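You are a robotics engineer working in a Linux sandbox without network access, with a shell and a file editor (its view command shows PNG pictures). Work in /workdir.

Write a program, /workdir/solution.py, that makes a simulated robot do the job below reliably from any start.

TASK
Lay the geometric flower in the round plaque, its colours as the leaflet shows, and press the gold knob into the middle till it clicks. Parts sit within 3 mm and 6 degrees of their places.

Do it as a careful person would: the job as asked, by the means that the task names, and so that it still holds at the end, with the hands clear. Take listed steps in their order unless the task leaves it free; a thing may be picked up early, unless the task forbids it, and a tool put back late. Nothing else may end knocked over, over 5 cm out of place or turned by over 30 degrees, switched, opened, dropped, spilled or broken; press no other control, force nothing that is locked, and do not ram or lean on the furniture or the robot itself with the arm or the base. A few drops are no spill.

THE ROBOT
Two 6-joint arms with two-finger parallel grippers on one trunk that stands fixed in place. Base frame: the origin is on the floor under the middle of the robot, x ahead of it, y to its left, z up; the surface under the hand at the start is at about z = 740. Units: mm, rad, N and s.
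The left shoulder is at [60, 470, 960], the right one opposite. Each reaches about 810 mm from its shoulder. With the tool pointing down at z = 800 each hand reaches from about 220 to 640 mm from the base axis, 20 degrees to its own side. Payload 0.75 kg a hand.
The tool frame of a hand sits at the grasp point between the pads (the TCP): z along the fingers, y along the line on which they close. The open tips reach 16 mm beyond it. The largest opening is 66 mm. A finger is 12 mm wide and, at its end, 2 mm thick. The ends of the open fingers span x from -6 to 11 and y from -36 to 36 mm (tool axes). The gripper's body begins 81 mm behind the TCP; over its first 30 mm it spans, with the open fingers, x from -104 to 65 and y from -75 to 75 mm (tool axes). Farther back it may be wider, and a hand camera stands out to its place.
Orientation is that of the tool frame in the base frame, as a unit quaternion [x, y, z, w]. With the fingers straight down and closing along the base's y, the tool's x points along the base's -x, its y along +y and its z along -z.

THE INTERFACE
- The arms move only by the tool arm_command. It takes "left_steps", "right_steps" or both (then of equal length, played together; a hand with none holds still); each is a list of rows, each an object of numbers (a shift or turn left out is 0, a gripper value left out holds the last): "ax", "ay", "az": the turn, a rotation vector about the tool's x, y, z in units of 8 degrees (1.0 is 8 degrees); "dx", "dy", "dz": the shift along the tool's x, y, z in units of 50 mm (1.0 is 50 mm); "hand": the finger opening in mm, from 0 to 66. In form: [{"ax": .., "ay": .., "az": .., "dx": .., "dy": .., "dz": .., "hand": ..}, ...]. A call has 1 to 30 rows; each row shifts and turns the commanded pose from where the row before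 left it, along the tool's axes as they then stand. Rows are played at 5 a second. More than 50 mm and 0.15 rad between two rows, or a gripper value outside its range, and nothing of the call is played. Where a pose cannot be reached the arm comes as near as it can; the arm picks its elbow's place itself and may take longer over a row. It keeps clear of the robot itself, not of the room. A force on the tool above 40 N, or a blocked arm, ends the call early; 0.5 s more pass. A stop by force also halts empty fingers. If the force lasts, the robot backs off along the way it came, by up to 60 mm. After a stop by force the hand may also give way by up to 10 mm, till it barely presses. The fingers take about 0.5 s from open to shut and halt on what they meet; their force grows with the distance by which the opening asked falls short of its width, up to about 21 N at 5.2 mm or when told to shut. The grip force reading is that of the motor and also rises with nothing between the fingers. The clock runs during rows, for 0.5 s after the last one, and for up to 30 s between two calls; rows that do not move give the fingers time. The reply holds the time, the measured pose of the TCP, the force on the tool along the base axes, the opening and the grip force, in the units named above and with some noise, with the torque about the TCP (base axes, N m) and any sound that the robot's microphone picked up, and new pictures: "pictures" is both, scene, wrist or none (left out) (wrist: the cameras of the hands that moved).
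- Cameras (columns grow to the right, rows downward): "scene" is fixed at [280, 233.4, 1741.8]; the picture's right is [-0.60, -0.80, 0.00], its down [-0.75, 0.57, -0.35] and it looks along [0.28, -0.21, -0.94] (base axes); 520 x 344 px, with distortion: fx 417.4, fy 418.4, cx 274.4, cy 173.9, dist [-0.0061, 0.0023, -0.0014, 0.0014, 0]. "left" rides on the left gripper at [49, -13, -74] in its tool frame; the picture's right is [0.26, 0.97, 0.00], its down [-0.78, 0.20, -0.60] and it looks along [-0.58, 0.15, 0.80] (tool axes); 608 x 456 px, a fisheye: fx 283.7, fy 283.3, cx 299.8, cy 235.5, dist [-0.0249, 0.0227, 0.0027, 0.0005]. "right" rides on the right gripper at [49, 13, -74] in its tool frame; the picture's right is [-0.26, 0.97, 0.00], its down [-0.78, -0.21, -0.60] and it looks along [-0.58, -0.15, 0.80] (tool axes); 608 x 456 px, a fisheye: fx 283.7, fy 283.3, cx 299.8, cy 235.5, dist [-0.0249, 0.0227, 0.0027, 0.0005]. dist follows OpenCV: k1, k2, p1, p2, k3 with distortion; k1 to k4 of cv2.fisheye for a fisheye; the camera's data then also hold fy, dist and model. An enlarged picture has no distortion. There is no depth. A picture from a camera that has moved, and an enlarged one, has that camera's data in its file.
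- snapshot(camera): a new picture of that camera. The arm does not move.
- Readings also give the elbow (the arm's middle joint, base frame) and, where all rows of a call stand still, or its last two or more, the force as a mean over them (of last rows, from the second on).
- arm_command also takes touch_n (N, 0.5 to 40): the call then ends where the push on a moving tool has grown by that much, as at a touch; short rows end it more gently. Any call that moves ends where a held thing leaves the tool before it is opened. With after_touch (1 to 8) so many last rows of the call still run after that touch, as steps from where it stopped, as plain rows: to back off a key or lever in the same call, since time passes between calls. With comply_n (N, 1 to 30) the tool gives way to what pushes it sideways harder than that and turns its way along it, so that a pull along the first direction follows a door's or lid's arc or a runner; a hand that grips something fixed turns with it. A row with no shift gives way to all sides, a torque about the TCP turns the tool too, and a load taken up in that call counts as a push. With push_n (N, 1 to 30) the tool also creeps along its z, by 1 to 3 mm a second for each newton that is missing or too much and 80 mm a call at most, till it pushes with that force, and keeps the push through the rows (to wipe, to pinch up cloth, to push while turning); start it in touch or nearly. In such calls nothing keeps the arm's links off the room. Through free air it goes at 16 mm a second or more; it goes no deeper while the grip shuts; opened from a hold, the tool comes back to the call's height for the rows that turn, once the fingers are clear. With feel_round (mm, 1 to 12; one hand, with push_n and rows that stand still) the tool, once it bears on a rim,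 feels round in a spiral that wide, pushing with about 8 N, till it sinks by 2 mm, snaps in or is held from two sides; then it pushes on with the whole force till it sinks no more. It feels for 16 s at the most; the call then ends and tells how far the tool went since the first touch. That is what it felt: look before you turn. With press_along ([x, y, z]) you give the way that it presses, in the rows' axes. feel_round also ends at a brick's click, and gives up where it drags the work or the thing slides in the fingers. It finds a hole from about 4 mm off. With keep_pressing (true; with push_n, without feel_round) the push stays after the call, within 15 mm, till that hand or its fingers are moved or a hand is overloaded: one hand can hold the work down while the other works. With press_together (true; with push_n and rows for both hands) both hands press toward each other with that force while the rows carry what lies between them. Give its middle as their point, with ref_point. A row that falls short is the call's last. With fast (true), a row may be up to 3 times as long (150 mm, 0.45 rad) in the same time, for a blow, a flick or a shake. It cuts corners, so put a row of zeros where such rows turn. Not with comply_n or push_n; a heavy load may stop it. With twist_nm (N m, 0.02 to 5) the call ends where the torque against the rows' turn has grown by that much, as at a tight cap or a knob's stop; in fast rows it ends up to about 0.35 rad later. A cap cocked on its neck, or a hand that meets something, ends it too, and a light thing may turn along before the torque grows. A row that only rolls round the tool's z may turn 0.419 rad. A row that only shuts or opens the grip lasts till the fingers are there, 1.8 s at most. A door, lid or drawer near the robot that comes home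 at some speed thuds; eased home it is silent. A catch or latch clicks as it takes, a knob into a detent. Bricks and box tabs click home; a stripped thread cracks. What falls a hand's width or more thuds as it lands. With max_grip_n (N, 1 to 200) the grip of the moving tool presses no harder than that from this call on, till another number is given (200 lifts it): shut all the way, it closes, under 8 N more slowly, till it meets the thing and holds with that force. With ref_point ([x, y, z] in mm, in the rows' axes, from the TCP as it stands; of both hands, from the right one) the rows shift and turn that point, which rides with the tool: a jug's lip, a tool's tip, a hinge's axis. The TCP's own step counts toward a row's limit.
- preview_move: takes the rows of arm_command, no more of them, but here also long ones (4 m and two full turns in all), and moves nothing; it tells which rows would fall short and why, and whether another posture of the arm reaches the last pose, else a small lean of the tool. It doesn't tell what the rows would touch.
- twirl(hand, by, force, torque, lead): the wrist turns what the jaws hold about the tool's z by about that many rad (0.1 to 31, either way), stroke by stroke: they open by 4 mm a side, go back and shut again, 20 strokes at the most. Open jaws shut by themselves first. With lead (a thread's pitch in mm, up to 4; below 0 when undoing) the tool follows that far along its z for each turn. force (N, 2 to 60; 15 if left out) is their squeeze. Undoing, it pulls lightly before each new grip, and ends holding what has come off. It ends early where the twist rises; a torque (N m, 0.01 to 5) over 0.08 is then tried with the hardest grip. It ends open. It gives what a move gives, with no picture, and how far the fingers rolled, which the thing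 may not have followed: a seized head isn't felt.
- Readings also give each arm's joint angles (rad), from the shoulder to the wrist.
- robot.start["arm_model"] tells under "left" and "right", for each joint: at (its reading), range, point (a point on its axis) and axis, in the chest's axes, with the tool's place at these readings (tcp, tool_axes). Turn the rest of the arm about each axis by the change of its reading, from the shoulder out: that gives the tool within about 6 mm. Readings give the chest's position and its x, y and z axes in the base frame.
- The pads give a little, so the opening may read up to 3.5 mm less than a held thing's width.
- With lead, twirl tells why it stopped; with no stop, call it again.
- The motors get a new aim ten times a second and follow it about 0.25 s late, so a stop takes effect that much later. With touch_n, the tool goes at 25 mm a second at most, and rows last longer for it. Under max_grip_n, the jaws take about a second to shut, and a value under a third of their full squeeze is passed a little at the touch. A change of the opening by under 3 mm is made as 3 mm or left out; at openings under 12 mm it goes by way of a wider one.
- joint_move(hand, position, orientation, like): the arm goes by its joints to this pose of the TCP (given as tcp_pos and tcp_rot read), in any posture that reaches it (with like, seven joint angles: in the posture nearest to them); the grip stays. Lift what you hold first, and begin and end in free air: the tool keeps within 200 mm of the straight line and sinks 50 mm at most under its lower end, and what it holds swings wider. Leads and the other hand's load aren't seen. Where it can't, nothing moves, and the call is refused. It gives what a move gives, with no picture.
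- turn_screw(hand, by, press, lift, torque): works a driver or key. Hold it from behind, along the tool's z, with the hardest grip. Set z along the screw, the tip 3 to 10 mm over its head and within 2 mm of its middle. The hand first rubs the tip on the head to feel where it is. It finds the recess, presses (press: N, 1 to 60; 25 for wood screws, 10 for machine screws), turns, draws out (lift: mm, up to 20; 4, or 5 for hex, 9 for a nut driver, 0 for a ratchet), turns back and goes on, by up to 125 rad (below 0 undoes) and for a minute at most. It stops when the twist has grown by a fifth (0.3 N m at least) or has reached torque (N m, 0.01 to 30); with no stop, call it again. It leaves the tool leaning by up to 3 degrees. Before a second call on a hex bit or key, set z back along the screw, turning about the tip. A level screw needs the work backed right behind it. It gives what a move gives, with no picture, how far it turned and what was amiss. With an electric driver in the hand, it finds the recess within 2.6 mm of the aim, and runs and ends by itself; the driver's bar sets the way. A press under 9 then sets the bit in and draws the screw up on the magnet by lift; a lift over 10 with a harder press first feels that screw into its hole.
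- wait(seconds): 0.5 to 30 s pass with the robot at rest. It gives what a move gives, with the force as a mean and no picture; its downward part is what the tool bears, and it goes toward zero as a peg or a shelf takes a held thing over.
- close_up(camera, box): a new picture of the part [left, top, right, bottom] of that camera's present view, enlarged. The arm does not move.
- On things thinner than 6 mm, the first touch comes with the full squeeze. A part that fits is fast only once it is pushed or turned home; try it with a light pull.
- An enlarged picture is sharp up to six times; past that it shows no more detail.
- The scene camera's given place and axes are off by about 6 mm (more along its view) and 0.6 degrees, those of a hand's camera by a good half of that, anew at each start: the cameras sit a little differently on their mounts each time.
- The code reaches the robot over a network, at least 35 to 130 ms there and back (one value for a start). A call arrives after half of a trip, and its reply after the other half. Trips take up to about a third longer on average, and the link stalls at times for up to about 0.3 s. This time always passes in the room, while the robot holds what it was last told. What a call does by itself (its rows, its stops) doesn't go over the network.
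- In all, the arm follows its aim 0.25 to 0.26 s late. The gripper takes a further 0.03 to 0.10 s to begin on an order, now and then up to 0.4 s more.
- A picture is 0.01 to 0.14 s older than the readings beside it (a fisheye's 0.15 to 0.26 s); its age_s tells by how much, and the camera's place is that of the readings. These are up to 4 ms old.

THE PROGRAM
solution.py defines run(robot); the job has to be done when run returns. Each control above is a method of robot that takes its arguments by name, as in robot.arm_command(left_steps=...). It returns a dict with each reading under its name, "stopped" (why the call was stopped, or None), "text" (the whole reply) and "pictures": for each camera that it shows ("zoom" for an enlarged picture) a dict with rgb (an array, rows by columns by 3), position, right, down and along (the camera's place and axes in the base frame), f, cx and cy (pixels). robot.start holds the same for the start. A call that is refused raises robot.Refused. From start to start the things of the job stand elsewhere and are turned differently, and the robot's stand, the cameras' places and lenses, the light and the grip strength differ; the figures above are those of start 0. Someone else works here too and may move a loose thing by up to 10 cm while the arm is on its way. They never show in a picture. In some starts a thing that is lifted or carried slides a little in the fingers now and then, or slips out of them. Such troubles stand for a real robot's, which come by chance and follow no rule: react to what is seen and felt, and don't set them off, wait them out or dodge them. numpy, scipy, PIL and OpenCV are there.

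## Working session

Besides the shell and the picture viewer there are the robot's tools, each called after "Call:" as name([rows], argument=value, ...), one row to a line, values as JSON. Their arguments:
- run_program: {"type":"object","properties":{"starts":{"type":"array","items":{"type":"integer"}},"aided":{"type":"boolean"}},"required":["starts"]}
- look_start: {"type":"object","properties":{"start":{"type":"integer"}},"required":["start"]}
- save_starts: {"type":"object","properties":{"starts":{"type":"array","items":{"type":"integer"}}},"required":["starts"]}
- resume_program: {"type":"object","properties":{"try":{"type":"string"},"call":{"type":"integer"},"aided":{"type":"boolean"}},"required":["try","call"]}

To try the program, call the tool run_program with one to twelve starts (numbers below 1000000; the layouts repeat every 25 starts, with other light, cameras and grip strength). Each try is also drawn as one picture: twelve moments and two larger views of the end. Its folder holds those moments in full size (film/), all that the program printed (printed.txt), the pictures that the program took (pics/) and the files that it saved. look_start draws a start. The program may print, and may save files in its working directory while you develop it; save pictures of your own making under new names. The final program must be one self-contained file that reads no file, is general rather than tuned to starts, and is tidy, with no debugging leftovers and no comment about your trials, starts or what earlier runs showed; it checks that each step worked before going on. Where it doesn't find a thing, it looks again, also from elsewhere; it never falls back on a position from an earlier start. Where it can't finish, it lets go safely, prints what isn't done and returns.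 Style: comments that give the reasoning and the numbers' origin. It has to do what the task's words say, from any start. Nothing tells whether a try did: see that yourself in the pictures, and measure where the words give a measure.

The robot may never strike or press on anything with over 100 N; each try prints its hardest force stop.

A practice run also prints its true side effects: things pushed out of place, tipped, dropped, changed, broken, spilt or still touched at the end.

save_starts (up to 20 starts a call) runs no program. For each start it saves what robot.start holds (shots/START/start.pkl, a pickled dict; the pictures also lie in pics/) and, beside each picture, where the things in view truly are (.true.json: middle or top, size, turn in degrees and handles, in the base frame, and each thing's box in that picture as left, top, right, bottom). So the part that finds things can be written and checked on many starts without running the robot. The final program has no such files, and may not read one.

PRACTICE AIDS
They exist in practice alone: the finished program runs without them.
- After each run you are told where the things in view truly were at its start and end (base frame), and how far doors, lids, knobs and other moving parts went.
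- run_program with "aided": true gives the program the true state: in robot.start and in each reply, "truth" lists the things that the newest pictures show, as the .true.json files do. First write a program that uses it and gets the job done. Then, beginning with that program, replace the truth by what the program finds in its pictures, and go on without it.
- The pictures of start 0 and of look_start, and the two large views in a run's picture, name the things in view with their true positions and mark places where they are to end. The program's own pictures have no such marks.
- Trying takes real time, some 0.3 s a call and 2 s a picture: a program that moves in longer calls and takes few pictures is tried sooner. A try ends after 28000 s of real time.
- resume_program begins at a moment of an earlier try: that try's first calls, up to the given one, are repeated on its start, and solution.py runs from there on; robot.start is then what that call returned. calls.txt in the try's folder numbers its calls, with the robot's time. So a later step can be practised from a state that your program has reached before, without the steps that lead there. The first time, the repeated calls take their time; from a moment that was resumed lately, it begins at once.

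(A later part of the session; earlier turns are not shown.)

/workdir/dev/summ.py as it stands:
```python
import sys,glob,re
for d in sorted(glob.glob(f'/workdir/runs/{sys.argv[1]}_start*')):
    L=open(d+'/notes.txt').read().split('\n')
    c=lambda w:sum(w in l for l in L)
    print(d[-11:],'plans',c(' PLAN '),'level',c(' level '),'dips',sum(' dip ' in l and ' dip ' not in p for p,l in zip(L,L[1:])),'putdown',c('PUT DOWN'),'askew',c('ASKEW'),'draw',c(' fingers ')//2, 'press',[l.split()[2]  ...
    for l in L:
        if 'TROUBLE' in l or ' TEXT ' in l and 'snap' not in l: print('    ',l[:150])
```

Call:
run_program(starts=[70,71,72,73,74,75,76,77,78,79,80,81])

```text
start 70: the program ran to its end; ended at 845 s after 533 calls; force stops 0; side effects: none; picture: runs/048_start70/film.png
truly, at the start (base frame, mm): round plaque middle [558.0, -5.0, 751.0], turned -90.0 degrees; yellow petal middle [462.0, 350.0, 754.0], turned 80.0 degrees; teal petal middle [478.0, 255.0, 754.0], turned -5.0 degrees; yellow petal middle [557.0, 360.0, 754.0], turned -101.0 degrees; teal petal middle [478.0, 191.0, 754.0], turned 3.0 degrees; yellow petal middle [633.0, 331.0, 754.0], turned 94.0 degrees; teal petal middle [548.0, 215.0, 754.0], turned -52.0 degrees; blue petal middle [549.0, -183.0, 754.0], turned 97.0 degrees; green petal middle [434.0, -346.0, 754.0], turned -77.0 degrees; blue petal middle [668.0, -319.0, 754.0], turned -29.0 degrees; green petal middle [524.0, -267.0, 754.0], turned 96.0 degrees; blue petal middle [556.0, -346.0, 754.0], turned -102.0 degrees; green petal middle [670.0, -194.0, 752.0], turned 121.0 degrees; gold knob middle [619.0, 158.0, 756.0], turned -74.0 degrees
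truly, at the end (base frame, mm): round plaque middle [542.0, -5.0, 751.0], turned -90.0 degrees; yellow petal middle [541.0, -57.0, 765.0], turned -90.0 degrees; teal petal middle [585.0, -31.0, 765.0], turned -32.0 degrees; yellow petal middle [586.0, 21.0, 765.0], turned -149.0 degrees; teal petal middle [496.0, -31.0, 765.0], turned -150.0 degrees; yellow petal middle [496.0, 21.0, 765.0], turned -31.0 degrees; teal petal middle [541.0, 47.0, 765.0], turned 90.0 degrees; blue petal middle [584.0, -81.0, 765.0], turned -60.0 degrees; green petal middle [628.0, -6.0, 765.0], turned 0.0 degrees; blue petal middle [454.0, -5.0, 765.0], turned -180.0 degrees; green petal middle [498.0, 71.0, 765.0], turned 120.0 degrees; blue petal middle [585.0, 70.0, 765.0], turned 60.0 degrees; green petal middle [496.0, -81.0, 765.0], turned -120.0 degrees; gold knob middle [542.0, -5.0, 767.0], turned -84.0 degrees; wide petal board middle [548.0, -265.0, 743.0], turned -90.0 degrees
The flower is laid and the knob has clicked.
calls 533 t 844.1

start 71: the program ran to its end; ended at 917 s after 586 calls; force stops 0; side effects: none; picture: runs/048_start71/film.png
truly, at the start (base frame, mm): round plaque middle [586.0, -50.0, 751.0], turned -89.0 degrees; yellow petal middle [481.0, 268.0, 754.0], turned 7.0 degrees; teal petal middle [481.0, 204.0, 754.0], turned -5.0 degrees; yellow petal middle [551.0, 303.0, 754.0], turned 175.0 degrees; teal petal middle [481.0, 140.0, 754.0], turned 3.0 degrees; yellow petal middle [674.0, 234.0, 752.0], turned -87.0 degrees; teal petal middle [562.0, 189.0, 754.0], turned -17.0 degrees; blue petal middle [511.0, -234.0, 754.0], turned -84.0 degrees; green petal middle [669.0, -295.0, 753.0], turned -58.0 degrees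; blue petal middle [589.0, -251.0, 754.0], turned -8.0 degrees; green petal middle [503.0, -379.0, 754.0], turned 3.0 degrees; blue petal middle [645.0, -376.0, 754.0], turned 119.0 degrees; green petal middle [502.0, -316.0, 754.0], turned -175.0 degrees; gold knob middle [650.0, 112.0, 756.0], turned 128.0 degrees; slim petal board middle [551.0, 204.0, 743.0], turned -90.0 degrees; wide petal board middle [548.0, -315.0, 743.0], turned -90.0 degrees
truly, at the end (base frame, mm): round plaque middle [576.0, -47.0, 751.0], turned -85.0 degrees; yellow petal middle [580.0, -98.0, 765.0], turned -86.0 degrees; teal petal middle [623.0, -68.0, 765.0], turned 155.0 degrees; yellow petal middle [618.0, -17.0, 765.0], turned -143.0 degrees; teal petal middle [533.0, -77.0, 765.0], turned -144.0 degrees; yellow petal middle [528.0, -25.0, 765.0], turned 154.0 degrees; teal petal middle [571.0, 5.0, 765.0], turned -85.0 degrees; blue petal middle [613.0, 33.0, 765.0], turned 65.0 degrees; green petal middle [539.0, -126.0, 765.0], turned -115.0 degrees; blue petal middle [626.0, -118.0, 765.0], turned -55.0 degrees; green petal middle [663.0, -39.0, 765.0], turned 5.0 degrees; blue petal middle [489.0, -54.0, 765.0], turned -175.0 degrees; green petal middle [526.0, 24.0, 765.0], turned 125.0 degrees; gold knob middle [576.0, -47.0, 767.0], turned 143.0 degrees; wide petal board middle [547.0, -315.0, 743.0], turned -90.0 degrees
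The flower is laid and the knob has clicked.
calls 586 t 915.6

start 72: the program ran to its end; ended at 819 s after 560 calls; force stops 0; side effects: none; picture: runs/048_start72/film.png
truly, at the start (base frame, mm): round plaque middle [574.0, 52.0, 751.0], turned 90.0 degrees; yellow petal middle [474.0, 371.0, 754.0], turned 10.0 degrees; teal petal middle [478.0, 307.0, 754.0], turned -2.0 degrees; yellow petal middle [650.0, 402.0, 754.0], turned 57.0 degrees; teal petal middle [482.0, 243.0, 754.0], turned 6.0 degrees; yellow petal middle [537.0, 347.0, 754.0], turned -75.0 degrees; teal petal middle [640.0, 332.0, 754.0], turned 154.0 degrees; blue petal middle [506.0, -128.0, 754.0], turned 86.0 degrees; green petal middle [503.0, -215.0, 754.0], turned 175.0 degrees; blue petal middle [630.0, -134.0, 754.0], turned 15.0 degrees; green petal middle [490.0, -327.0, 752.0], turned 143.0 degrees; blue petal middle [564.0, -288.0, 754.0], turned -81.0 degrees; green petal middle [640.0, -276.0, 754.0], turned -18.0 degrees; gold knob middle [636.0, 252.0, 756.0], turned -156.0 degrees; slim petal board middle [548.0, 311.0, 743.0], turned -87.0 degrees
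truly, at the end (base frame, mm): round plaque middle [560.0, 49.0, 751.0], turned 89.0 degrees; yellow petal middle [558.0, -3.0, 765.0], turned -91.0 degrees; teal petal middle [603.0, 22.0, 765.0], turned -33.0 degrees; yellow petal middle [514.0, 76.0, 765.0], turned -33.0 degrees; teal petal middle [513.0, 24.0, 765.0], turned -151.0 degrees; yellow petal middle [604.0, 73.0, 765.0], turned -151.0 degrees; teal petal middle [560.0, 101.0, 765.0], turned 89.0 degrees; blue petal middle [471.0, 51.0, 765.0], turned 179.0 degrees; green petal middle [646.0, 47.0, 765.0], turned -1.0 degrees; blue petal middle [605.0, 123.0, 765.0], turned 59.0 degrees; green petal middle [513.0, -26.0, 764.0], turned -121.0 degrees; blue petal middle [601.0, -28.0, 765.0], turned -61.0 degrees; green petal middle [517.0, 126.0, 765.0], turned 119.0 degrees; gold knob middle [560.0, 49.0, 767.0], turned -168.0 degrees; slim petal board middle [548.0, 311.0, 743.0], turned -87.0 degrees
Looking again: a green petal is not where it was seen
The flower is laid and the knob has clicked.
calls 560 t 818.3

start 73: the program ran to its end; ended at 841 s after 540 calls; force stops 0; side effects: none; picture: runs/048_start73/film.png
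truly, at the start (base frame, mm): round plaque middle [558.0, 45.0, 751.0], turned -90.0 degrees; yellow petal middle [381.0, 402.0, 748.0], turned 166.0 degrees; teal petal middle [478.0, 305.0, 754.0], turned -5.0 degrees; yellow petal middle [621.0, 359.0, 754.0], turned -7.0 degrees; teal petal middle [478.0, 241.0, 754.0], turned 3.0 degrees; yellow petal middle [511.0, 411.0, 753.0], turned 161.0 degrees; teal petal middle [578.0, 300.0, 754.0], turned 177.0 degrees; blue petal middle [498.0, -126.0, 754.0], turned 155.0 degrees; green petal middle [499.0, -213.0, 754.0], turned 177.0 degrees; blue petal middle [631.0, -157.0, 754.0], turned 0.0 degrees; green petal middle [502.0, -277.0, 754.0], turned 5.0 degrees; blue petal middle [674.0, -307.0, 752.0], turned 136.0 degrees; green petal middle [615.0, -218.0, 754.0], turned 173.0 degrees; gold knob middle [563.0, 198.0, 755.0], turned -171.0 degrees; slim petal board middle [548.0, 305.0, 743.0], turned -90.0 degrees; wide petal board middle [544.0, -211.0, 743.0], turned -88.0 degrees
truly, at the end (base frame, mm): round plaque middle [549.0, 41.0, 751.0], turned -93.0 degrees; yellow petal middle [546.0, -11.0, 765.0], turned -93.0 degrees; teal petal middle [592.0, 12.0, 765.0], turned -34.0 degrees; yellow petal middle [505.0, 69.0, 765.0], turned -34.0 degrees; teal petal middle [502.0, 16.0, 765.0], turned -153.0 degrees; yellow petal middle [595.0, 64.0, 765.0], turned 27.0 degrees; teal petal middle [551.0, 93.0, 765.0], turned 87.0 degrees; blue petal middle [589.0, -38.0, 765.0], turned -63.0 degrees; green petal middle [509.0, 118.0, 764.0], turned 117.0 degrees; blue petal middle [596.0, 113.0, 765.0], turned 57.0 degrees; green petal middle [636.0, 36.0, 765.0], turned -3.0 degrees; blue petal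 middle [461.0, 45.0, 765.0], turned 177.0 degrees; green petal middle [501.0, -33.0, 765.0], turned -123.0 degrees; gold knob middle [549.0, 41.0, 767.0], turned 154.0 degrees; slim petal board middle [548.0, 305.0, 743.0], turned -90.0 degrees
The flower is laid and the knob has clicked.
calls 540 t 839.8

start 74: the program ran to its end; ended at 964 s after 629 calls; force stops 0; side effects: none; picture: runs/048_start74/film.png
truly, at the start (base frame, mm): round plaque middle [521.0, 0.0, 751.0], turned -88.0 degrees; yellow petal middle [472.0, 329.0, 754.0], turned 141.0 degrees; teal petal middle [478.0, 255.0, 754.0], turned -5.0 degrees; yellow petal middle [575.0, 344.0, 754.0], turned 87.0 degrees; teal petal middle [478.0, 191.0, 754.0], turned 3.0 degrees; yellow petal middle [657.0, 205.0, 754.0], turned 158.0 degrees; teal petal middle [564.0, 255.0, 754.0], turned 4.0 degrees; blue petal middle [567.0, -343.0, 754.0], turned -95.0 degrees; green petal middle [640.0, -201.0, 754.0], turned -98.0 degrees; blue petal middle [460.0, -211.0, 754.0], turned 84.0 degrees; green petal middle [490.0, -278.0, 754.0], turned -14.0 degrees; blue petal middle [654.0, -342.0, 753.0], turned -67.0 degrees; green petal middle [574.0, -261.0, 754.0], turned 2.0 degrees; gold knob middle [670.0, 255.0, 755.0], turned 94.0 degrees; slim petal board middle [548.0, 255.0, 743.0], turned -90.0 degrees
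truly, at the end (base frame, mm): round plaque middle [509.0, 0.0, 751.0], turned -86.0 degrees; yellow petal middle [512.0, -51.0, 765.0], turned -87.0 degrees; teal petal middle [555.0, -22.0, 765.0], turned -26.0 degrees; yellow petal middle [552.0, 29.0, 765.0], turned 35.0 degrees; teal petal middle [465.0, -29.0, 765.0], turned -145.0 degrees; yellow petal middle [462.0, 23.0, 765.0], turned -27.0 degrees; teal petal middle [505.0, 52.0, 765.0], turned -86.0 degrees; blue petal middle [558.0, -72.0, 765.0], turned -56.0 degrees; green petal middle [470.0, -79.0, 765.0], turned -116.0 degrees; blue petal middle [548.0, 79.0, 765.0], turned 64.0 degrees; green petal middle [596.0, 6.0, 765.0], turned 4.0 degrees; blue petal middle [423.0, -5.0, 765.0], turned -176.0 degrees; green petal middle [460.0, 73.0, 765.0], turned 124.0 degrees; gold knob middle [509.0, 0.0, 767.0], turned 32.0 degrees; wide petal board middle [533.0, -260.0, 743.0], turned -92.0 degrees; slim petal board middle [548.0, 255.0, 743.0], turned -90.0 degrees
The flower is laid and the knob has clicked.
calls 629 t 963.1

start 75: the program ran to its end; ended at 1063 s after 694 calls; force stops 0; side effects: none; picture: runs/048_start75/film.png
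truly, at the start (base frame, mm): round plaque middle [558.0, -5.0, 751.0], turned -90.0 degrees; yellow petal middle [479.0, 334.0, 754.0], turned 2.0 degrees; teal petal middle [474.0, 270.0, 754.0], turned -10.0 degrees; yellow petal middle [625.0, 314.0, 754.0], turned -158.0 degrees; teal petal middle [468.0, 206.0, 754.0], turned -2.0 degrees; yellow petal middle [653.0, 242.0, 754.0], turned 95.0 degrees; blue petal middle [475.0, -181.0, 754.0], turned -151.0 degrees; green petal middle [520.0, -277.0, 754.0], turned -88.0 degrees; blue petal middle [589.0, -201.0, 754.0], turned -8.0 degrees; green petal middle [493.0, -360.0, 754.0], turned -129.0 degrees; blue petal middle [621.0, -378.0, 752.0], turned 101.0 degrees; green petal middle [663.0, -243.0, 754.0], turned -127.0 degrees; gold knob middle [579.0, 258.0, 756.0], turned 131.0 degrees; wide petal board middle [548.0, -265.0, 743.0], turned -90.0 degrees; flower leaflet middle [816.0, -97.0, 873.0], turned -93.0 degrees
truly, at the end (base frame, mm): round plaque middle [544.0, -6.0, 751.0], turned -93.0 degrees; yellow petal middle [540.0, -58.0, 765.0], turned -93.0 degrees; teal petal middle [586.0, -35.0, 765.0], turned 146.0 degrees; yellow petal middle [589.0, 17.0, 765.0], turned -152.0 degrees; teal petal middle [497.0, -29.0, 765.0], turned -153.0 degrees; yellow petal middle [499.0, 22.0, 765.0], turned -34.0 degrees; teal petal middle [546.0, 46.0, 765.0], turned 87.0 degrees; blue petal middle [583.0, -84.0, 765.0], turned -63.0 degrees; green petal middle [503.0, 71.0, 765.0], turned 117.0 degrees; blue petal middle [456.0, -1.0, 765.0], turned 176.0 degrees; green petal middle [630.0, -11.0, 765.0], turned -3.0 degrees; blue petal middle [591.0, 67.0, 765.0], turned 57.0 degrees;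 green petal middle [495.0, -80.0, 765.0], turned -123.0 degrees; gold knob middle [544.0, -6.0, 767.0], turned 95.0 degrees; slim petal board middle [543.0, 264.0, 743.0], turned -95.0 degrees; wide petal board middle [548.0, -265.0, 743.0], turned -90.0 degrees
Looking again: the plaque is not where it was seen
The flower is laid and the knob has clicked.
calls 694 t 1062.9

start 76: the program ran to its end; ended at 887 s after 555 calls; force stops 1, the hardest at 40 N; side effects: none; picture: runs/048_start76/film.png
truly, at the start (base frame, mm): round plaque middle [508.0, -46.0, 751.0], turned -89.0 degrees; yellow petal middle [475.0, 295.0, 754.0], turned -152.0 degrees; teal petal middle [478.0, 205.0, 754.0], turned -5.0 degrees; yellow petal middle [638.0, 180.0, 754.0], turned -151.0 degrees; teal petal middle [478.0, 141.0, 754.0], turned 3.0 degrees; yellow petal middle [549.0, 199.0, 754.0], turned -42.0 degrees; teal petal middle [563.0, 284.0, 754.0], turned 147.0 degrees; blue petal middle [469.0, -250.0, 754.0], turned 26.0 degrees; green petal middle [441.0, -377.0, 753.0], turned 85.0 degrees; blue petal middle [594.0, -240.0, 754.0], turned -5.0 degrees; green petal middle [541.0, -398.0, 754.0], turned 44.0 degrees; blue petal middle [587.0, -307.0, 754.0], turned -108.0 degrees; green petal middle [674.0, -338.0, 754.0], turned -133.0 degrees; gold knob middle [639.0, 257.0, 756.0], turned -69.0 degrees; slim petal board middle [548.0, 205.0, 743.0], turned -90.0 degrees
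truly, at the end (base frame, mm): round plaque middle [491.0, -43.0, 751.0], turned -91.0 degrees; yellow petal middle [490.0, -94.0, 765.0], turned 88.0 degrees; teal petal middle [534.0, -69.0, 765.0], turned 149.0 degrees; yellow petal middle [445.0, -16.0, 765.0], turned 148.0 degrees; teal petal middle [444.0, -69.0, 765.0], turned -149.0 degrees; yellow petal middle [535.0, -18.0, 765.0], turned 31.0 degrees; teal petal middle [491.0, 9.0, 765.0], turned 89.0 degrees; blue petal middle [535.0, 33.0, 765.0], turned 59.0 degrees; green petal middle [445.0, -118.0, 765.0], turned -121.0 degrees; blue petal middle [403.0, -41.0, 765.0], turned 179.0 degrees; green petal middle [577.0, -44.0, 765.0], turned -1.0 degrees; blue petal middle [533.0, -119.0, 765.0], turned -61.0 degrees; green petal middle [447.0, 33.0, 765.0], turned 119.0 degrees; gold knob middle [491.0, -43.0, 767.0], turned -104.0 degrees; wide petal board middle [557.0, -306.0, 743.0], turned -87.0 degrees
   STOPPED 75 stopped in row 6 (left hand): the force on the tool passed its limit a
Looking again: stopped in row 6 (left hand): the force on the tool passed its limit at 40 N (the readings are from after the stop); the commanded pose is now the measured one
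The flower is laid and the knob has clicked.
calls 555 t 885.6

start 77: the program ran to its end; ended at 1016 s after 656 calls; force stops 0; side effects: none; picture: runs/048_start77/film.png
truly, at the start (base frame, mm): round plaque middle [523.0, 111.0, 751.0], turned -92.0 degrees; yellow petal middle [470.0, 438.0, 754.0], turned 9.0 degrees; teal petal middle [472.0, 374.0, 754.0], turned -3.0 degrees; yellow petal middle [647.0, 386.0, 754.0], turned -88.0 degrees; teal petal middle [474.0, 310.0, 754.0], turned 5.0 degrees; yellow petal middle [586.0, 361.0, 754.0], turned 101.0 degrees; teal petal middle [657.0, 462.0, 754.0], turned -35.0 degrees; blue petal middle [620.0, -82.0, 754.0], turned -161.0 degrees; green petal middle [522.0, -92.0, 754.0], turned 88.0 degrees; blue petal middle [425.0, -259.0, 752.0], turned -27.0 degrees; green petal middle [550.0, -240.0, 754.0], turned 170.0 degrees; blue petal middle [676.0, -230.0, 753.0], turned 175.0 degrees; green petal middle [594.0, -173.0, 754.0], turned 5.0 degrees; gold knob middle [648.0, 302.0, 756.0], turned 126.0 degrees; slim petal board middle [541.0, 376.0, 743.0], turned -88.0 degrees; wide petal board middle [553.0, -173.0, 743.0], turned -89.0 degrees
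truly, at the end (base frame, mm): round plaque middle [504.0, 105.0, 751.0], turned -96.0 degrees; yellow petal middle [498.0, 53.0, 765.0], turned -96.0 degrees; teal petal middle [545.0, 74.0, 765.0], turned -37.0 degrees; yellow petal middle [461.0, 135.0, 765.0], turned 143.0 degrees; teal petal middle [455.0, 83.0, 765.0], turned 24.0 degrees; yellow petal middle [550.0, 125.0, 765.0], turned 24.0 degrees; teal petal middle [509.0, 156.0, 765.0], turned 85.0 degrees; blue petal middle [555.0, 175.0, 765.0], turned 54.0 degrees; green petal middle [468.0, 185.0, 765.0], turned 114.0 degrees; blue petal middle [416.0, 113.0, 764.0], turned 174.0 degrees; green petal middle [451.0, 33.0, 765.0], turned -126.0 degrees; blue petal middle [539.0, 24.0, 765.0], turned -66.0 degrees; green petal middle [590.0, 96.0, 765.0], turned -6.0 degrees; gold knob middle [504.0, 105.0, 767.0], turned 89.0 degrees; slim petal board middle [541.0, 376.0, 743.0], turned -88.0 degrees
Looking again: the plaque is not where it was seen
The flower is laid and the knob has clicked.
calls 656 t 1015.3

start 78: the program ran to its end; ended at 903 s after 557 calls; force stops 0; side effects: none; picture: runs/048_start78/film.png
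truly, at the start (base frame, mm): round plaque middle [558.0, -5.0, 751.0], turned -90.0 degrees; yellow petal middle [463.0, 347.0, 754.0], turned -38.0 degrees; teal petal middle [478.0, 255.0, 754.0], turned -5.0 degrees; yellow petal middle [533.0, 342.0, 754.0], turned 108.0 degrees; teal petal middle [488.0, 165.0, 754.0], turned 14.0 degrees; yellow petal middle [583.0, 173.0, 754.0], turned -89.0 degrees; teal petal middle [586.0, 295.0, 754.0], turned -105.0 degrees; blue petal middle [669.0, -324.0, 753.0], turned 149.0 degrees; green petal middle [433.0, -377.0, 752.0], turned 98.0 degrees; blue petal middle [621.0, -190.0, 754.0], turned -159.0 degrees; green petal middle [496.0, -265.0, 754.0], turned 18.0 degrees; blue petal middle [582.0, -379.0, 752.0], turned 68.0 degrees; green petal middle [494.0, -172.0, 754.0], turned 22.0 degrees; gold knob middle [644.0, 362.0, 755.0], turned -53.0 degrees; wide petal board middle [548.0, -265.0, 743.0], turned -90.0 degrees; slim petal board middle [548.0, 255.0, 743.0], turned -90.0 degrees
truly, at the end (base frame, mm): round plaque middle [546.0, -6.0, 751.0], turned -90.0 degrees; yellow petal middle [545.0, -58.0, 765.0], turned 90.0 degrees; teal petal middle [590.0, -31.0, 765.0], turned -30.0 degrees; yellow petal middle [590.0, 20.0, 765.0], turned 32.0 degrees; teal petal middle [500.0, -32.0, 765.0], turned -150.0 degrees; yellow petal middle [500.0, 20.0, 764.0], turned 150.0 degrees; teal petal middle [545.0, 47.0, 765.0], turned 90.0 degrees; blue petal middle [457.0, -6.0, 765.0], turned -180.0 degrees; green petal middle [632.0, -6.0, 765.0], turned 0.0 degrees; blue petal middle [589.0, -81.0, 765.0], turned -60.0 degrees; green petal middle [501.0, 70.0, 765.0], turned 120.0 degrees; blue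 petal middle [589.0, 71.0, 765.0], turned 60.0 degrees; green petal middle [501.0, -82.0, 765.0], turned -120.0 degrees; gold knob middle [546.0, -6.0, 767.0], turned -90.0 degrees
The flower is laid and the knob has clicked.
calls 557 t 902.1

start 79: the program ran to its end; ended at 903 s after 588 calls; force stops 0; side effects: none; picture: runs/048_start79/film.png
truly, at the start (base frame, mm): round plaque middle [488.0, -53.0, 751.0], turned 1.0 degrees; yellow petal middle [478.0, 269.0, 754.0], turned 7.0 degrees; teal petal middle [478.0, 205.0, 754.0], turned -5.0 degrees; yellow petal middle [587.0, 310.0, 754.0], turned -110.0 degrees; teal petal middle [478.0, 141.0, 754.0], turned 3.0 degrees; yellow petal middle [569.0, 117.0, 754.0], turned -3.0 degrees; teal petal middle [551.0, 209.0, 754.0], turned -63.0 degrees; blue petal middle [503.0, -251.0, 754.0], turned 7.0 degrees; green petal middle [503.0, -315.0, 754.0], turned 175.0 degrees; blue petal middle [638.0, -247.0, 754.0], turned 44.0 degrees; green petal middle [670.0, -411.0, 753.0], turned 92.0 degrees; blue petal middle [581.0, -418.0, 754.0], turned -126.0 degrees; green petal middle [458.0, -404.0, 754.0], turned -71.0 degrees; gold knob middle [640.0, 108.0, 756.0], turned 145.0 degrees; wide petal board middle [548.0, -315.0, 743.0], turned -90.0 degrees
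truly, at the end (base frame, mm): round plaque middle [460.0, -47.0, 751.0], turned -1.0 degrees; yellow petal middle [432.0, -91.0, 765.0], turned -121.0 degrees; teal petal middle [484.0, -92.0, 765.0], turned -62.0 degrees; yellow petal middle [511.0, -47.0, 765.0], turned 179.0 degrees; teal petal middle [407.0, -46.0, 765.0], turned 0.0 degrees; yellow petal middle [433.0, -1.0, 765.0], turned -62.0 degrees; teal petal middle [485.0, -2.0, 765.0], turned 59.0 degrees; blue petal middle [535.0, -4.0, 765.0], turned 29.0 degrees; green petal middle [534.0, -91.0, 765.0], turned -31.0 degrees; blue petal middle [458.0, -134.0, 765.0], turned -91.0 degrees; green petal middle [383.0, -89.0, 765.0], turned -151.0 degrees; blue petal middle [384.0, -2.0, 765.0], turned 149.0 degrees; green petal middle [460.0, 41.0, 765.0], turned 89.0 degrees; gold knob middle [460.0, -47.0, 767.0], turned 127.0 degrees; wide petal board middle [549.0, -317.0, 743.0], turned -91.0 degrees
The flower is laid and the knob has clicked.
calls 588 t 901.5

start 80: the program ran to its end; ended at 824 s after 536 calls; force stops 0; side effects: none; picture: runs/048_start80/film.png
truly, at the start (base frame, mm): round plaque middle [558.0, -55.0, 751.0], turned -90.0 degrees; yellow petal middle [485.0, 189.0, 754.0], turned -106.0 degrees; teal petal middle [375.0, 299.0, 748.0], turned 86.0 degrees; yellow petal middle [658.0, 313.0, 752.0], turned -176.0 degrees; teal petal middle [486.0, 132.0, 754.0], turned 6.0 degrees; yellow petal middle [656.0, 113.0, 754.0], turned -154.0 degrees; teal petal middle [556.0, 310.0, 752.0], turned 3.0 degrees; blue petal middle [478.0, -231.0, 754.0], turned -62.0 degrees; green petal middle [479.0, -321.0, 754.0], turned -174.0 degrees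; blue petal middle [556.0, -233.0, 754.0], turned 0.0 degrees; green petal middle [461.0, -409.0, 754.0], turned -84.0 degrees; blue petal middle [655.0, -388.0, 754.0], turned 34.0 degrees; green petal middle [589.0, -315.0, 754.0], turned 4.0 degrees; gold knob middle [628.0, 240.0, 756.0], turned 52.0 degrees; wide petal board middle [548.0, -315.0, 743.0], turned -90.0 degrees
truly, at the end (base frame, mm): round plaque middle [549.0, -52.0, 751.0], turned -88.0 degrees; yellow petal middle [550.0, -103.0, 765.0], turned 91.0 degrees; teal petal middle [594.0, -75.0, 765.0], turned -28.0 degrees; yellow petal middle [592.0, -24.0, 765.0], turned -146.0 degrees; teal petal middle [546.0, 0.0, 765.0], turned -88.0 degrees; yellow petal middle [502.0, -28.0, 765.0], turned 151.0 degrees; teal petal middle [504.0, -79.0, 765.0], turned -147.0 degrees; blue petal middle [589.0, 26.0, 765.0], turned 62.0 degrees; green petal middle [501.0, 22.0, 765.0], turned 122.0 degrees; blue petal middle [595.0, -125.0, 765.0], turned -58.0 degrees; green petal middle [635.0, -48.0, 765.0], turned 2.0 degrees; blue petal middle [461.0, -55.0, 765.0], turned -178.0 degrees; green petal middle [507.0, -129.0, 765.0], turned -118.0 degrees; gold knob middle [549.0, -52.0, 767.0], turned 27.0 degrees; wide petal board middle [548.0, -315.0, 743.0], turned -90.0 degrees
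The flower is laid and the knob has clicked.
calls 536 t 823.1

start 81: the program ran to its end; ended at 834 s after 552 calls; force stops 0; side effects: none; picture: runs/048_start81/film.png
truly, at the start (base frame, mm): round plaque middle [558.0, -5.0, 751.0], turned -90.0 degrees; yellow petal middle [478.0, 309.0, 754.0], turned -173.0 degrees; teal petal middle [470.0, 256.0, 754.0], turned -3.0 degrees; yellow petal middle [628.0, 327.0, 754.0], turned -23.0 degrees; teal petal middle [482.0, 183.0, 754.0], turned 104.0 degrees; yellow petal middle [613.0, 164.0, 754.0], turned 149.0 degrees; teal petal middle [556.0, 258.0, 754.0], turned 6.0 degrees; blue petal middle [506.0, -215.0, 754.0], turned -41.0 degrees; green petal middle [436.0, -375.0, 753.0], turned 72.0 degrees; blue petal middle [618.0, -183.0, 754.0], turned -150.0 degrees; green petal middle [537.0, -356.0, 754.0], turned -67.0 degrees; blue petal middle [624.0, -333.0, 754.0], turned -79.0 degrees; green petal middle [589.0, -265.0, 754.0], turned 4.0 degrees; gold knob middle [653.0, 270.0, 756.0], turned 68.0 degrees; wide petal board middle [548.0, -265.0, 743.0], turned -90.0 degrees; slim petal board middle [540.0, 258.0, 743.0], turned -88.0 degrees
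truly, at the end (base frame, mm): round plaque middle [546.0, -2.0, 751.0], turned -90.0 degrees; yellow petal middle [545.0, -54.0, 765.0], turned 90.0 degrees; teal petal middle [590.0, -28.0, 765.0], turned -31.0 degrees; yellow petal middle [590.0, 24.0, 765.0], turned 31.0 degrees; teal petal middle [500.0, -28.0, 765.0], turned -150.0 degrees; yellow petal middle [500.0, 24.0, 765.0], turned 150.0 degrees; teal petal middle [545.0, 49.0, 765.0], turned -90.0 degrees; blue petal middle [589.0, 74.0, 765.0], turned 60.0 degrees; green petal middle [632.0, -2.0, 764.0], turned 0.0 degrees; blue petal middle [457.0, -2.0, 765.0], turned -180.0 degrees; green petal middle [501.0, 73.0, 765.0], turned 120.0 degrees; blue petal middle [589.0, -78.0, 765.0], turned -60.0 degrees; green petal middle [501.0, -79.0, 765.0], turned -120.0 degrees; gold knob middle [546.0, -2.0, 767.0], turned 61.0 degrees; slim petal board middle [540.0, 258.0, 743.0], turned -88.0 degrees
The flower is laid and the knob has clicked.
calls 552 t 832.7
```

```bash
cd /workdir/dev; ls ../runs/048_start76; python3 summ.py 048; echo; awk '$1>=60 && $1<=76' ../runs/048_start76/notes.txt | cut -c1-230; for s in 75 77; do echo == $s; grep -B7 'TROUBLE' ../runs/048_start$s/notes.txt | cut -c1-170; done
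```

```text
calls.txt
film
film.png
log.pkl
notes.txt
pics
printed.txt
solution.py
048_start70 plans 14 level 13 dips 13 putdown 1 askew 0 draw 2 press ['18']
048_start71 plans 15 level 13 dips 14 putdown 2 askew 0 draw 3 press ['18']
048_start72 plans 14 level 14 dips 15 putdown 0 askew 0 draw 2 press ['23']
     349 TROUBLE a green petal is not where it was seen 
048_start73 plans 14 level 13 dips 13 putdown 1 askew 0 draw 2 press ['13']
048_start74 plans 15 level 19 dips 20 putdown 2 askew 0 draw 2 press ['8']
048_start75 plans 14 level 15 dips 15 putdown 1 askew 0 draw 2 press ['13']
     461 TROUBLE the plaque is not where it was seen 
048_start76 plans 14 level 13 dips 13 putdown 1 askew 0 draw 2 press ['28']
     75 TROUBLE stopped in row 6 (left hand): the force on the tool passed its limit at 40 N (the readings are from after the stop); the commanded pose is 
048_start77 plans 15 level 14 dips 14 putdown 2 askew 0 draw 5 press ['18']
     508 TROUBLE the plaque is not where it was seen 
048_start78 plans 14 level 13 dips 13 putdown 1 askew 0 draw 2 press ['18']
048_start79 plans 15 level 17 dips 17 putdown 2 askew 0 draw 2 press ['13']
048_start80 plans 13 level 13 dips 13 putdown 0 askew 0 draw 3 press ['8']
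048_start81 plans 13 level 13 dips 16 putdown 0 askew 0 draw 2 press ['23']

61 scene plaque 768 [501.6, -46.5, 762.0] [0.0, -0.1, 30.3]
61 ALIGN [-7.0, 0.3, 0.0]
63 scene plaque 769 [508.6, -46.8, 761.9] [0.1, -0.1, 30.3]
67 UNSURE set()
67 DRAW [508.6, -46.8, 762.0] 30.3 goal [362.7, -10.0, 762.0] 30.3
73 plaque 0 350 [0.8, -0.9, -0.4] [0.2, -0.1, 0.1]
75 STOPPED stopped in row 6 (left hand): the force on the tool passed its limit at 40 N (the readings are from after the stop); the commanded pose is now the measured one
75 TROUBLE stopped in row 6 (left hand): the force on the tool passed its limit at 40 N (the readings are from after the stop); the commanded pose is now the measured one 
== 75
457 held [1.8, -0.6, 23.6] [-0.1, 0.6, 0.8] [0.0, -0.1, 0.0] 0.75
458 plaque 0 158 [-0.9, -2.7, -0.3] [0.1, -0.2, -0.2]
458 hover [0.6, 0.5, 29.5] [1.0, -5.9, 0.3]
460    fits ([0.2, -0.1, 0.2], [-0.0, -0.3, -0.1], 0.81) 0.78
460 held [2.2, -0.4, 23.1] [0.5, -0.1, 0.3] [0.0, -0.1, -0.1] 0.78
461 plaque 0 97 [0.5, -0.4, -0.5] [0.2, -0.3, -0.1]
461 plaque 25 101 [0.4, -0.4, -0.4] [0.2, -0.3, -0.1]
461 TROUBLE the plaque is not where it was seen 
== 77
501 find green petal [596.4, -175.8, 743.1] [-0.0, 0.0, 4.8] 0.89
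503 pick err [-0.1, 1.8, 0.6]
504 width 34.8
507    fits ([-0.4, 0.1, 0.2], [0.1, 0.7, -0.1], 0.92) 0.91
507 held [6.3, -0.1, 24.1] [-0.3, -0.1, 0.6] [0.3, 0.1, -0.4] 0.91
508 plaque 0 114 [-2.3, 1.2, -1.3] [-0.0, -0.1, 0.3]
508 plaque 25 114 [-2.3, 1.2, -1.3] [-0.0, -0.1, 0.3]
508 TROUBLE the plaque is not where it was seen 
```

```bash
cd /workdir/dev; cat src/30_plaque.py | sed -n 95,172p
```

```text
    r, g, b = np.moveaxis(np.log(rgb + 8), -1, 0)
    return np.stack([np.clip(b - r, -0.6, 0.4), 2 * np.clip(g - (r + b) / 2, -0.1, 0.25), 0.6 * (r + g + b) / 3], -1)


def mosaic(yaw, pitch, filled):
    """The mosaic from above, in its tiles' mean colours; filled pockets and their surroundings are left out."""
    half = int(PLAQUE_RADIUS / pitch)
    x, y = np.meshgrid(*[np.arange(-half, half + 1) * pitch] * 2)
    r, beside = np.hypot(x, y), abs(wrap(np.arctan2(y, x) - yaw, SIXTH)) > SIXTH / 4
    green, blue, olive, pocket = (100, 116, 100), (90, 105, 113), (112, 107, 66), (78, 72, 66)
    rgb = np.zeros(x.shape + (3,), np.uint8)
    rgb[:] = blue
    rgb[(r < 55) | ((r > 99) & beside)] = green
    rgb[(r > 78) & (r < 99)] = olive
    inside = (r < PLAQUE_RADIUS - 5).astype(np.uint8)
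    for k, (outline, place) in enumerate(POCKETS):
        image, colour, margin = (inside, 0, 3) if k in filled else (rgb, pocket, 0)
        corners = (Pose.flat(0, 0, 0, yaw) @ place)(lifted(grown(outline, margin)))[:, :2] / pitch + half
        cv2.fillConvexPoly(image, np.round(corners * 16).astype(np.int32), colour, cv2.LINE_AA, 4)
    features = tile_features(cv2.GaussianBlur(rgb.astype(np.float32), (0, 0), 0.8))
    return ((features - features[inside > 0].mean(0)) * inside[..., None]).astype(np.float32)


def search_plaque(picture, z, xs, ys, about, filled, pitch=2.5):
    """Best match of the drawn mosaic, with its middle in these ranges and its yaw within 30 degrees of about."""
    margin = np.array([-1, 1]) * (PLAQUE_RADIUS + pitch)
    view = TopView(picture, picture.pose.inv() @ Pose.flat(0, 0, z), xs + margin, ys + margin, pitch)
    # The dark arms and what lies outside the picture count neither for nor against a place.
    lit = (view.rgb.max(2) > 0.45 * np.percentile(view.rgb.max(2), 90)).astype(np.float32)[..., None]
    features = tile_features(view.rgb)
    total, weight = (cv2.GaussianBlur(image, (0, 0), 25 / pitch) for image in (features * lit, lit))
    features = (np.clip(features - total / (weight[..., None] + 1e-3), -0.3, 0.3) * lit).astype(np.float32)
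    matches = []
    for yaw in about + np.arange(-7, 8) * SIXTH / 15:
        drawn = mosaic(yaw, pitch, filled)
        _, score, _, corner = cv2.minMaxLoc(cv2.matchTemplate(features, drawn, cv2.TM_CCORR))
        matches.append((score, *view.place(*np.add(corner, len(drawn) // 2)), z, yaw))
    return Pose.flat(*max(matches)[1:])


# Of the model's 785 edge points, up to 100 agree with the mosaic by chance. Past the fingers and a held part,
# a hand's camera shows some 150 of them.
AGREE_LEAST, AGREE_PLENTY = 115, 220


def nearest_turn(plaque, yaw):
    """The same plaque pose, turned by sixths so that its yaw is nearest to this one."""
    return plaque @ Pose.flat(0, 0, 0, SIXTH * round(wrap(yaw - plaque.yaw) / SIXTH))


def flattened(plaque):
    return Pose.flat(*plaque.p[:2], PLAQUE_Z, plaque.yaw)


def see_plaque(picture, expected, spans, filled=()):
    """The plaque's pose as this picture has it, or None. It is sought within each span in turn; 0 means no search."""
    best, most = None, AGREE_LEAST
    for span in spans:
        guess, reaches = expected, (3, 2, 1.2, 0.8, 0.6)
        if span:
            xs, ys = (expected.p[k] + np.array([-span, span]) for k in (0, 1))
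            guess = search_plaque(picture, expected.p[2], xs, ys, expected.yaw, filled)
            reaches = (5, 4, 4, 2.5, 1.5, 0.8, 0.6)
        pose, agree = fit_plaque(picture, picture.pose.inv() @ guess, reaches)
        found = picture.pose @ pose
        note('plaque', span, agree, f1(found.p - expected.p), f1(eul(expected.inv() @ found)))
        # Before its calibration, a hand's camera may be off by over 10 degrees and by centimetres.
        if agree >= most and found.tilt < 0.25 and abs(found.p[2] - expected.p[2]) < 35:
            best, most = nearest_turn(found, expected.yaw), agree
            if not span or agree >= AGREE_PLENTY:
                break
    return best


def grout_white(picture, plaque):
    """What white looks like to this camera: the lightest 6 % of the mosaic are its grout."""
    rgb = TopView(picture, picture.pose.inv() @ plaque, (-85, 85), (-85, 85), 0.7).rgb.reshape(-1, 3)
    return rgb[rgb.min(1) >= np.percentile(rgb.min(1), 94)].mean(0)
```

```bash
cd /workdir/dev; sed -n 70,78p ../runs/048_start76/calls.txt | cut -c1-200; grep -E 'pressed|dq|feel| fingers ' ../runs/048_start76/notes.txt | cut -c1-200 | tail -32; cat ../runs/04[4-8]*/notes.txt | awk '$2=="plaque" && $3==0 {print $4}' | sort -n | awk '{a[NR]=$1} END{print NR; for(i=1;i<=30;i++) printf "%s ", a[i]; print ""; print a[int(NR*.05)], a[int(NR*.5)]}'; sed -n 1,92p src/30_plaque.py
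```

```text
70 113.4 s arm_command
71 117.6 s arm_command
72 119.5 s arm_command
73 119.6 s snapshot
74 121.2 s arm_command
75 123.1 s arm_command
76 124.5 s arm_command
77 126.5 s arm_command
78 127.6 s arm_command
14 left dq [-3.76, -0.84, 0.63, 4.64, -3.28, 5.37] shift [-3.2, 5.5, -3.5] cam [-0.09, -0.12, 0.0] [1.6, -0.1, 0.8] res [0.1]
16 left dq [-3.31, -1.18, 1.15, 4.35, -3.8, 5.81] shift [-2.9, 4.4, -3.4] cam [-0.27, 0.19, 0.0] [1.5, -3.1, 0.4] res [0.7, 0.6]
18 left dq [-2.75, -0.23, 0.29, 4.19, -3.82, 6.44] shift [-7.5, 4.5, -0.0] cam [-0.38, 0.09, 0.0] [2.0, -4.3, -0.0] res [0.5, 0.8, 0.7]
20 left dq [-1.99, -0.12, 0.29, 4.19, -3.93, 7.19] shift [-13.0, -0.2, -1.3] cam [-0.4, 0.08, 0.0] [2.2, -3.6, -2.3] res [0.7, 0.8, 0.8, 1.0]
22 left dq [-1.99, -0.25, 0.51, 4.14, -4.05, 7.21] shift [-12.5, -0.3, -1.5] cam [-0.43, 0.14, 0.0] [2.1, -3.8, -2.5] res [0.7, 0.9, 0.8, 1.0, 0.9]
24 left dq [-1.9, -0.16, 0.17, 4.13, -3.8, 7.28] shift [-13.5, -0.5, -3.7] cam [-0.42, 0.13, 0.0] [2.1, -3.7, -3.8] res [0.7, 0.6, 0.9, 1.0, 0.8, 0.9]
26 left dq [-1.76, -0.06, -0.01, 4.12, -3.72, 7.42] shift [-14.6, -1.1, -3.8] cam [-0.41, 0.13, 0.0] [2.2, -3.6, -3.9] res [0.8, 0.7, 0.8, 0.9, 0.8, 0.9, 1.0]
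28 feel 2.9 [-0.1, -0.5, 2.0]
29 feel 4.0 [0.4, 0.2, 1.3]
30 feel 0.9 [-0.4, 1.7, 8.0]
30 pressed [3.4, 1.1, 2.0] [4.3, -0.5, 9.8] [-0.4, 1.7, 8.0]
32 left dq [-1.74, -0.05, 0.05, 4.11, -3.78, 7.44] shift [-14.7, -1.3, -5.5] cam [-0.41, 0.12, 0.0] [2.2, -3.5, -6.0] res [0.8, 0.6, 0.8, 0.9, 0.8, 0.9, 1.0]
38 right dq [0.24, -0.36, 0.72, 0.39, 1.62, -0.11] shift [-0.6, -0.5, 1.2] cam [-0.01, 0.03, -0.0] [0.2, 0.0, -0.3] res [0.0]
40 right dq [0.1, -0.14, 0.92, 0.32, 1.37, -0.26] shift [2.2, 1.3, 3.6] cam [-0.1, -0.15, -0.0] [3.8, 1.9, -0.9] res [0.7, 0.7]
42 right dq [-0.19, -0.66, 0.87, 0.58, 1.88, -0.58] shift [2.5, 1.3, 0.1] cam [0.13, -0.02, -0.0] [2.2, 3.8, 0.3] res [1.0, 0.9, 0.3]
44 right dq [-0.17, -0.62, 1.31, 0.58, 1.41, -0.57] shift [3.0, 1.5, 1.0] cam [0.12, -0.02, -0.0] [2.4, 3.8, -1.3] res [1.3, 1.3, 0.5, 0.4]
46 right dq [-0.3, -0.69, 1.34, 0.53, 1.44, -0.68] shift [2.0, 2.4, 0.6] cam [0.07, 0.0, -0.0] [2.2, 3.8, -1.4] res [1.1, 1.6, 1.0, 0.4, 0.7]
48 right dq [-0.3, -0.53, 0.58, 0.53, 2.05, -0.68] shift [1.2, 1.6, -4.3] cam [0.07, 0.01, -0.0] [2.1, 3.7, -4.1] res [1.6, 0.9, 1.0, 0.5, 0.5, 1.0]
50 right dq [-0.34, -0.46, 0.53, 0.53, 2.04, -0.72] shift [0.7, 1.7, -3.8] cam [0.07, 0.01, -0.0] [2.1, 3.6, -3.9] res [1.7, 0.9, 0.9, 0.5, 0.6, 1.1, 0.4]
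52 feel 4.5 [-0.2, -0.3, 1.1]
53 feel 4.0 [-0.2, 0.1, 1.9]
54 feel 5.4 [-0.2, -0.4, 0.8]
55 feel 1.6 [-3.8, -3.0, 7.3]
56 feel 0.1 [-5.2, -5.7, 14.2]
56 pressed [0.0, 1.3, -2.1] [1.0, 1.9, 9.5] [-5.2, -5.7, 14.2]
58 right dq [-0.35, -0.46, 0.56, 0.53, 2.01, -0.74] shift [0.7, 1.8, -2.2] cam [0.07, 0.01, -0.0] [2.2, 3.6, -2.4] res [1.7, 0.9, 0.9, 0.9, 0.6, 1.4, 0.3]
94 fingers [1.0, 2.1, -8.5] [3.7, 0.3, 10.1] 1.7
98 fingers [-1.4, -0.9, -6.3] [3.3, 1.9, 11.9] 0.5
523 fingers [0.5, -1.6, -10.2] [2.9, -3.4, 9.2] 0.2
527 fingers [1.6, -0.2, -10.4] [3.9, 2.6, 8.6] 0.2
1550
17 41 45 97 114 127 127 128 128 129 130 132 132 132 132 134 135 135 136 137 138 139 139 140 140 141 142 144 145 145 
159 301
def peak_offsets(response, steps):
    """Place, height and index of each row's highest peak; the place is refined by a parabola."""
    rows = np.arange(len(response))
    k = np.clip(response.argmax(1), 1, len(steps) - 2)
    a, b, c = (response[rows, k + d] for d in (-1, 0, 1))
    fine = np.clip(0.5 * (a - c) / np.minimum(a - 2 * b + c, -1e-9), -1, 1)
    return steps[k] + fine * (steps[1] - steps[0]), b, k


def solve_pose(picture, pose, points, tangents, seen, weights, slack, prior=None):
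    """Gauss-Newton steps that lay model edges on the pixels where they were seen.

    Misses are reckoned in mm at the thing and count less and less beyond slack. prior(pose) gives
    further rows (jacobian, residual) for a shift and a turn about the pose's origin.
    """
    for _ in range(4):
        x = pose(points)
        uv = picture.pixels(x)
        t = picture.pixels(x + 0.1 * tangents @ pose.R.T) - uv
        n = np.c_[t[:, 1], -t[:, 0]] / (np.linalg.norm(t, axis=1, keepdims=True) + 1e-9)
        g = np.stack([((picture.pixels(x + 0.01 * e) - uv) * n).sum(1) * 100 for e in np.eye(3)], 1)
        scale = np.linalg.norm(g, axis=1) + 1e-9
        miss = ((seen - uv) * n).sum(1) / scale
        jac = np.c_[g, np.cross(x - pose.p, g)] / scale[:, None]
        w = weights / (1 + (miss / slack) ** 2) ** 2
        h = jac.T @ (jac * w[:, None]) + np.diag([1e-3] * 3 + [1.0] * 3)
        b = jac.T @ (w * miss)
        if prior:
            pj, pr = prior(pose)
            h, b = h + pj.T @ pj, b + pj.T @ pr
        step = np.linalg.solve(h, b)
        pose = Pose(turn(step[3:]) @ pose.R, pose.p + step[:3])
    return pose, miss


def plaque_edges():
    """Sample points with tangents: pocket rims (dark to white), then the middles of the mosaic's grout lines."""
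    rims, lines = [], []
    for outline, place in POCKETS:
        corners = place(lifted(outline))
        for a, b in zip(corners, np.roll(corners, -1, 0)):
            rims += [(p, unit(b - a)) for p in along_edge(a, b, 3.5, 1.8)]
    # The grout runs in 24 rays and three rings; these are the stretches that keep clear of pockets and crossings.
    for k in range(24):
        ray = level(k * SIXTH / 4)
        spans = {0: [(84, 96), (103, 117)], 2: [(26, 52)]}.get(k % 4, [(62, 75), (82, 96), (103, 117)])
        for start, end in spans:
            lines += [(p, ray) for p in along_edge(ray * start, ray * end, 4, 0)]
    for k in range(6):
        for radius, degrees in ((78.5, (7, 10, 13)), (99.45, (3, 6, 9, 12)), (55.1, (20, 24))):
            for a in k * SIXTH + np.radians(np.r_[degrees, -np.array(degrees)]):
                lines.append((radius * level(a), level(a + math.pi / 2)))
    both = np.array(rims + lines)
    return both[:, 0], both[:, 1], np.arange(len(both)) >= len(rims)


PLAQUE_POINTS, PLAQUE_TANGENTS, IS_GROUT = plaque_edges()


def fit_plaque(picture, pose, reaches):
    """Pose of the plaque's top in the camera's frame, and the number of edge points that agree.

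    Each round looks for the edges within a shorter reach. White grout is bright in all three channels
    and every tile is dark in one, so the darkest channel shows the lines best.
    """
    white = picture.rgb.min(2).astype(np.float32)
    normals = np.cross(PLAQUE_TANGENTS, EZ)
    pitch, pad = 0.15, 10

    def at(k):
        return profile[:, pad + k:profile.shape[1] - pad + k]

    for reach in reaches:
        steps = pitch * np.arange(-int(reach / pitch) - pad, int(reach / pitch) + pad + 1)
        profile = picture.sample(white, pose(PLAQUE_POINTS[:, None] + normals[:, None] * steps[:, None]))
        profile = cv2.GaussianBlur(profile, (13, 1), 1.7)
        # A line is under 2 mm wide: bright within 3 steps of its middle, and equally dark 9 steps to each side.
        ridge = at(0) + (at(3) + at(-3)) / 2 - at(9) - at(-9) - abs(at(9) - at(-9)) / 2
        response = np.where(IS_GROUT[:, None], ridge / 2, at(2) - at(-2))
        offset, strength, k = peak_offsets(response, steps[pad:-pad])
        crest = profile[np.arange(len(k)), k + pad + np.where(IS_GROUT, 0, 6)]
        bright = np.percentile(crest, 90) + 1
        good = (strength > 0.05 * bright) & (crest > 0.55 * bright)
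        if good.sum() < 30:
            return pose, 0
        seen = picture.pixels(pose(PLAQUE_POINTS + normals * offset[:, None]))
        weights = good * np.where(IS_GROUT, 0.4, 1.0)  # the grout wavers, the rims are exact
        pose, miss = solve_pose(picture, pose, PLAQUE_POINTS, PLAQUE_TANGENTS, seen, weights, 0.1 + 0.4 * reach)
    pixel = np.linalg.norm(pose.p) / picture.focal[0]
    return pose, int((good & (abs(miss) < max(0.25, 0.4 * pixel))).sum())
```

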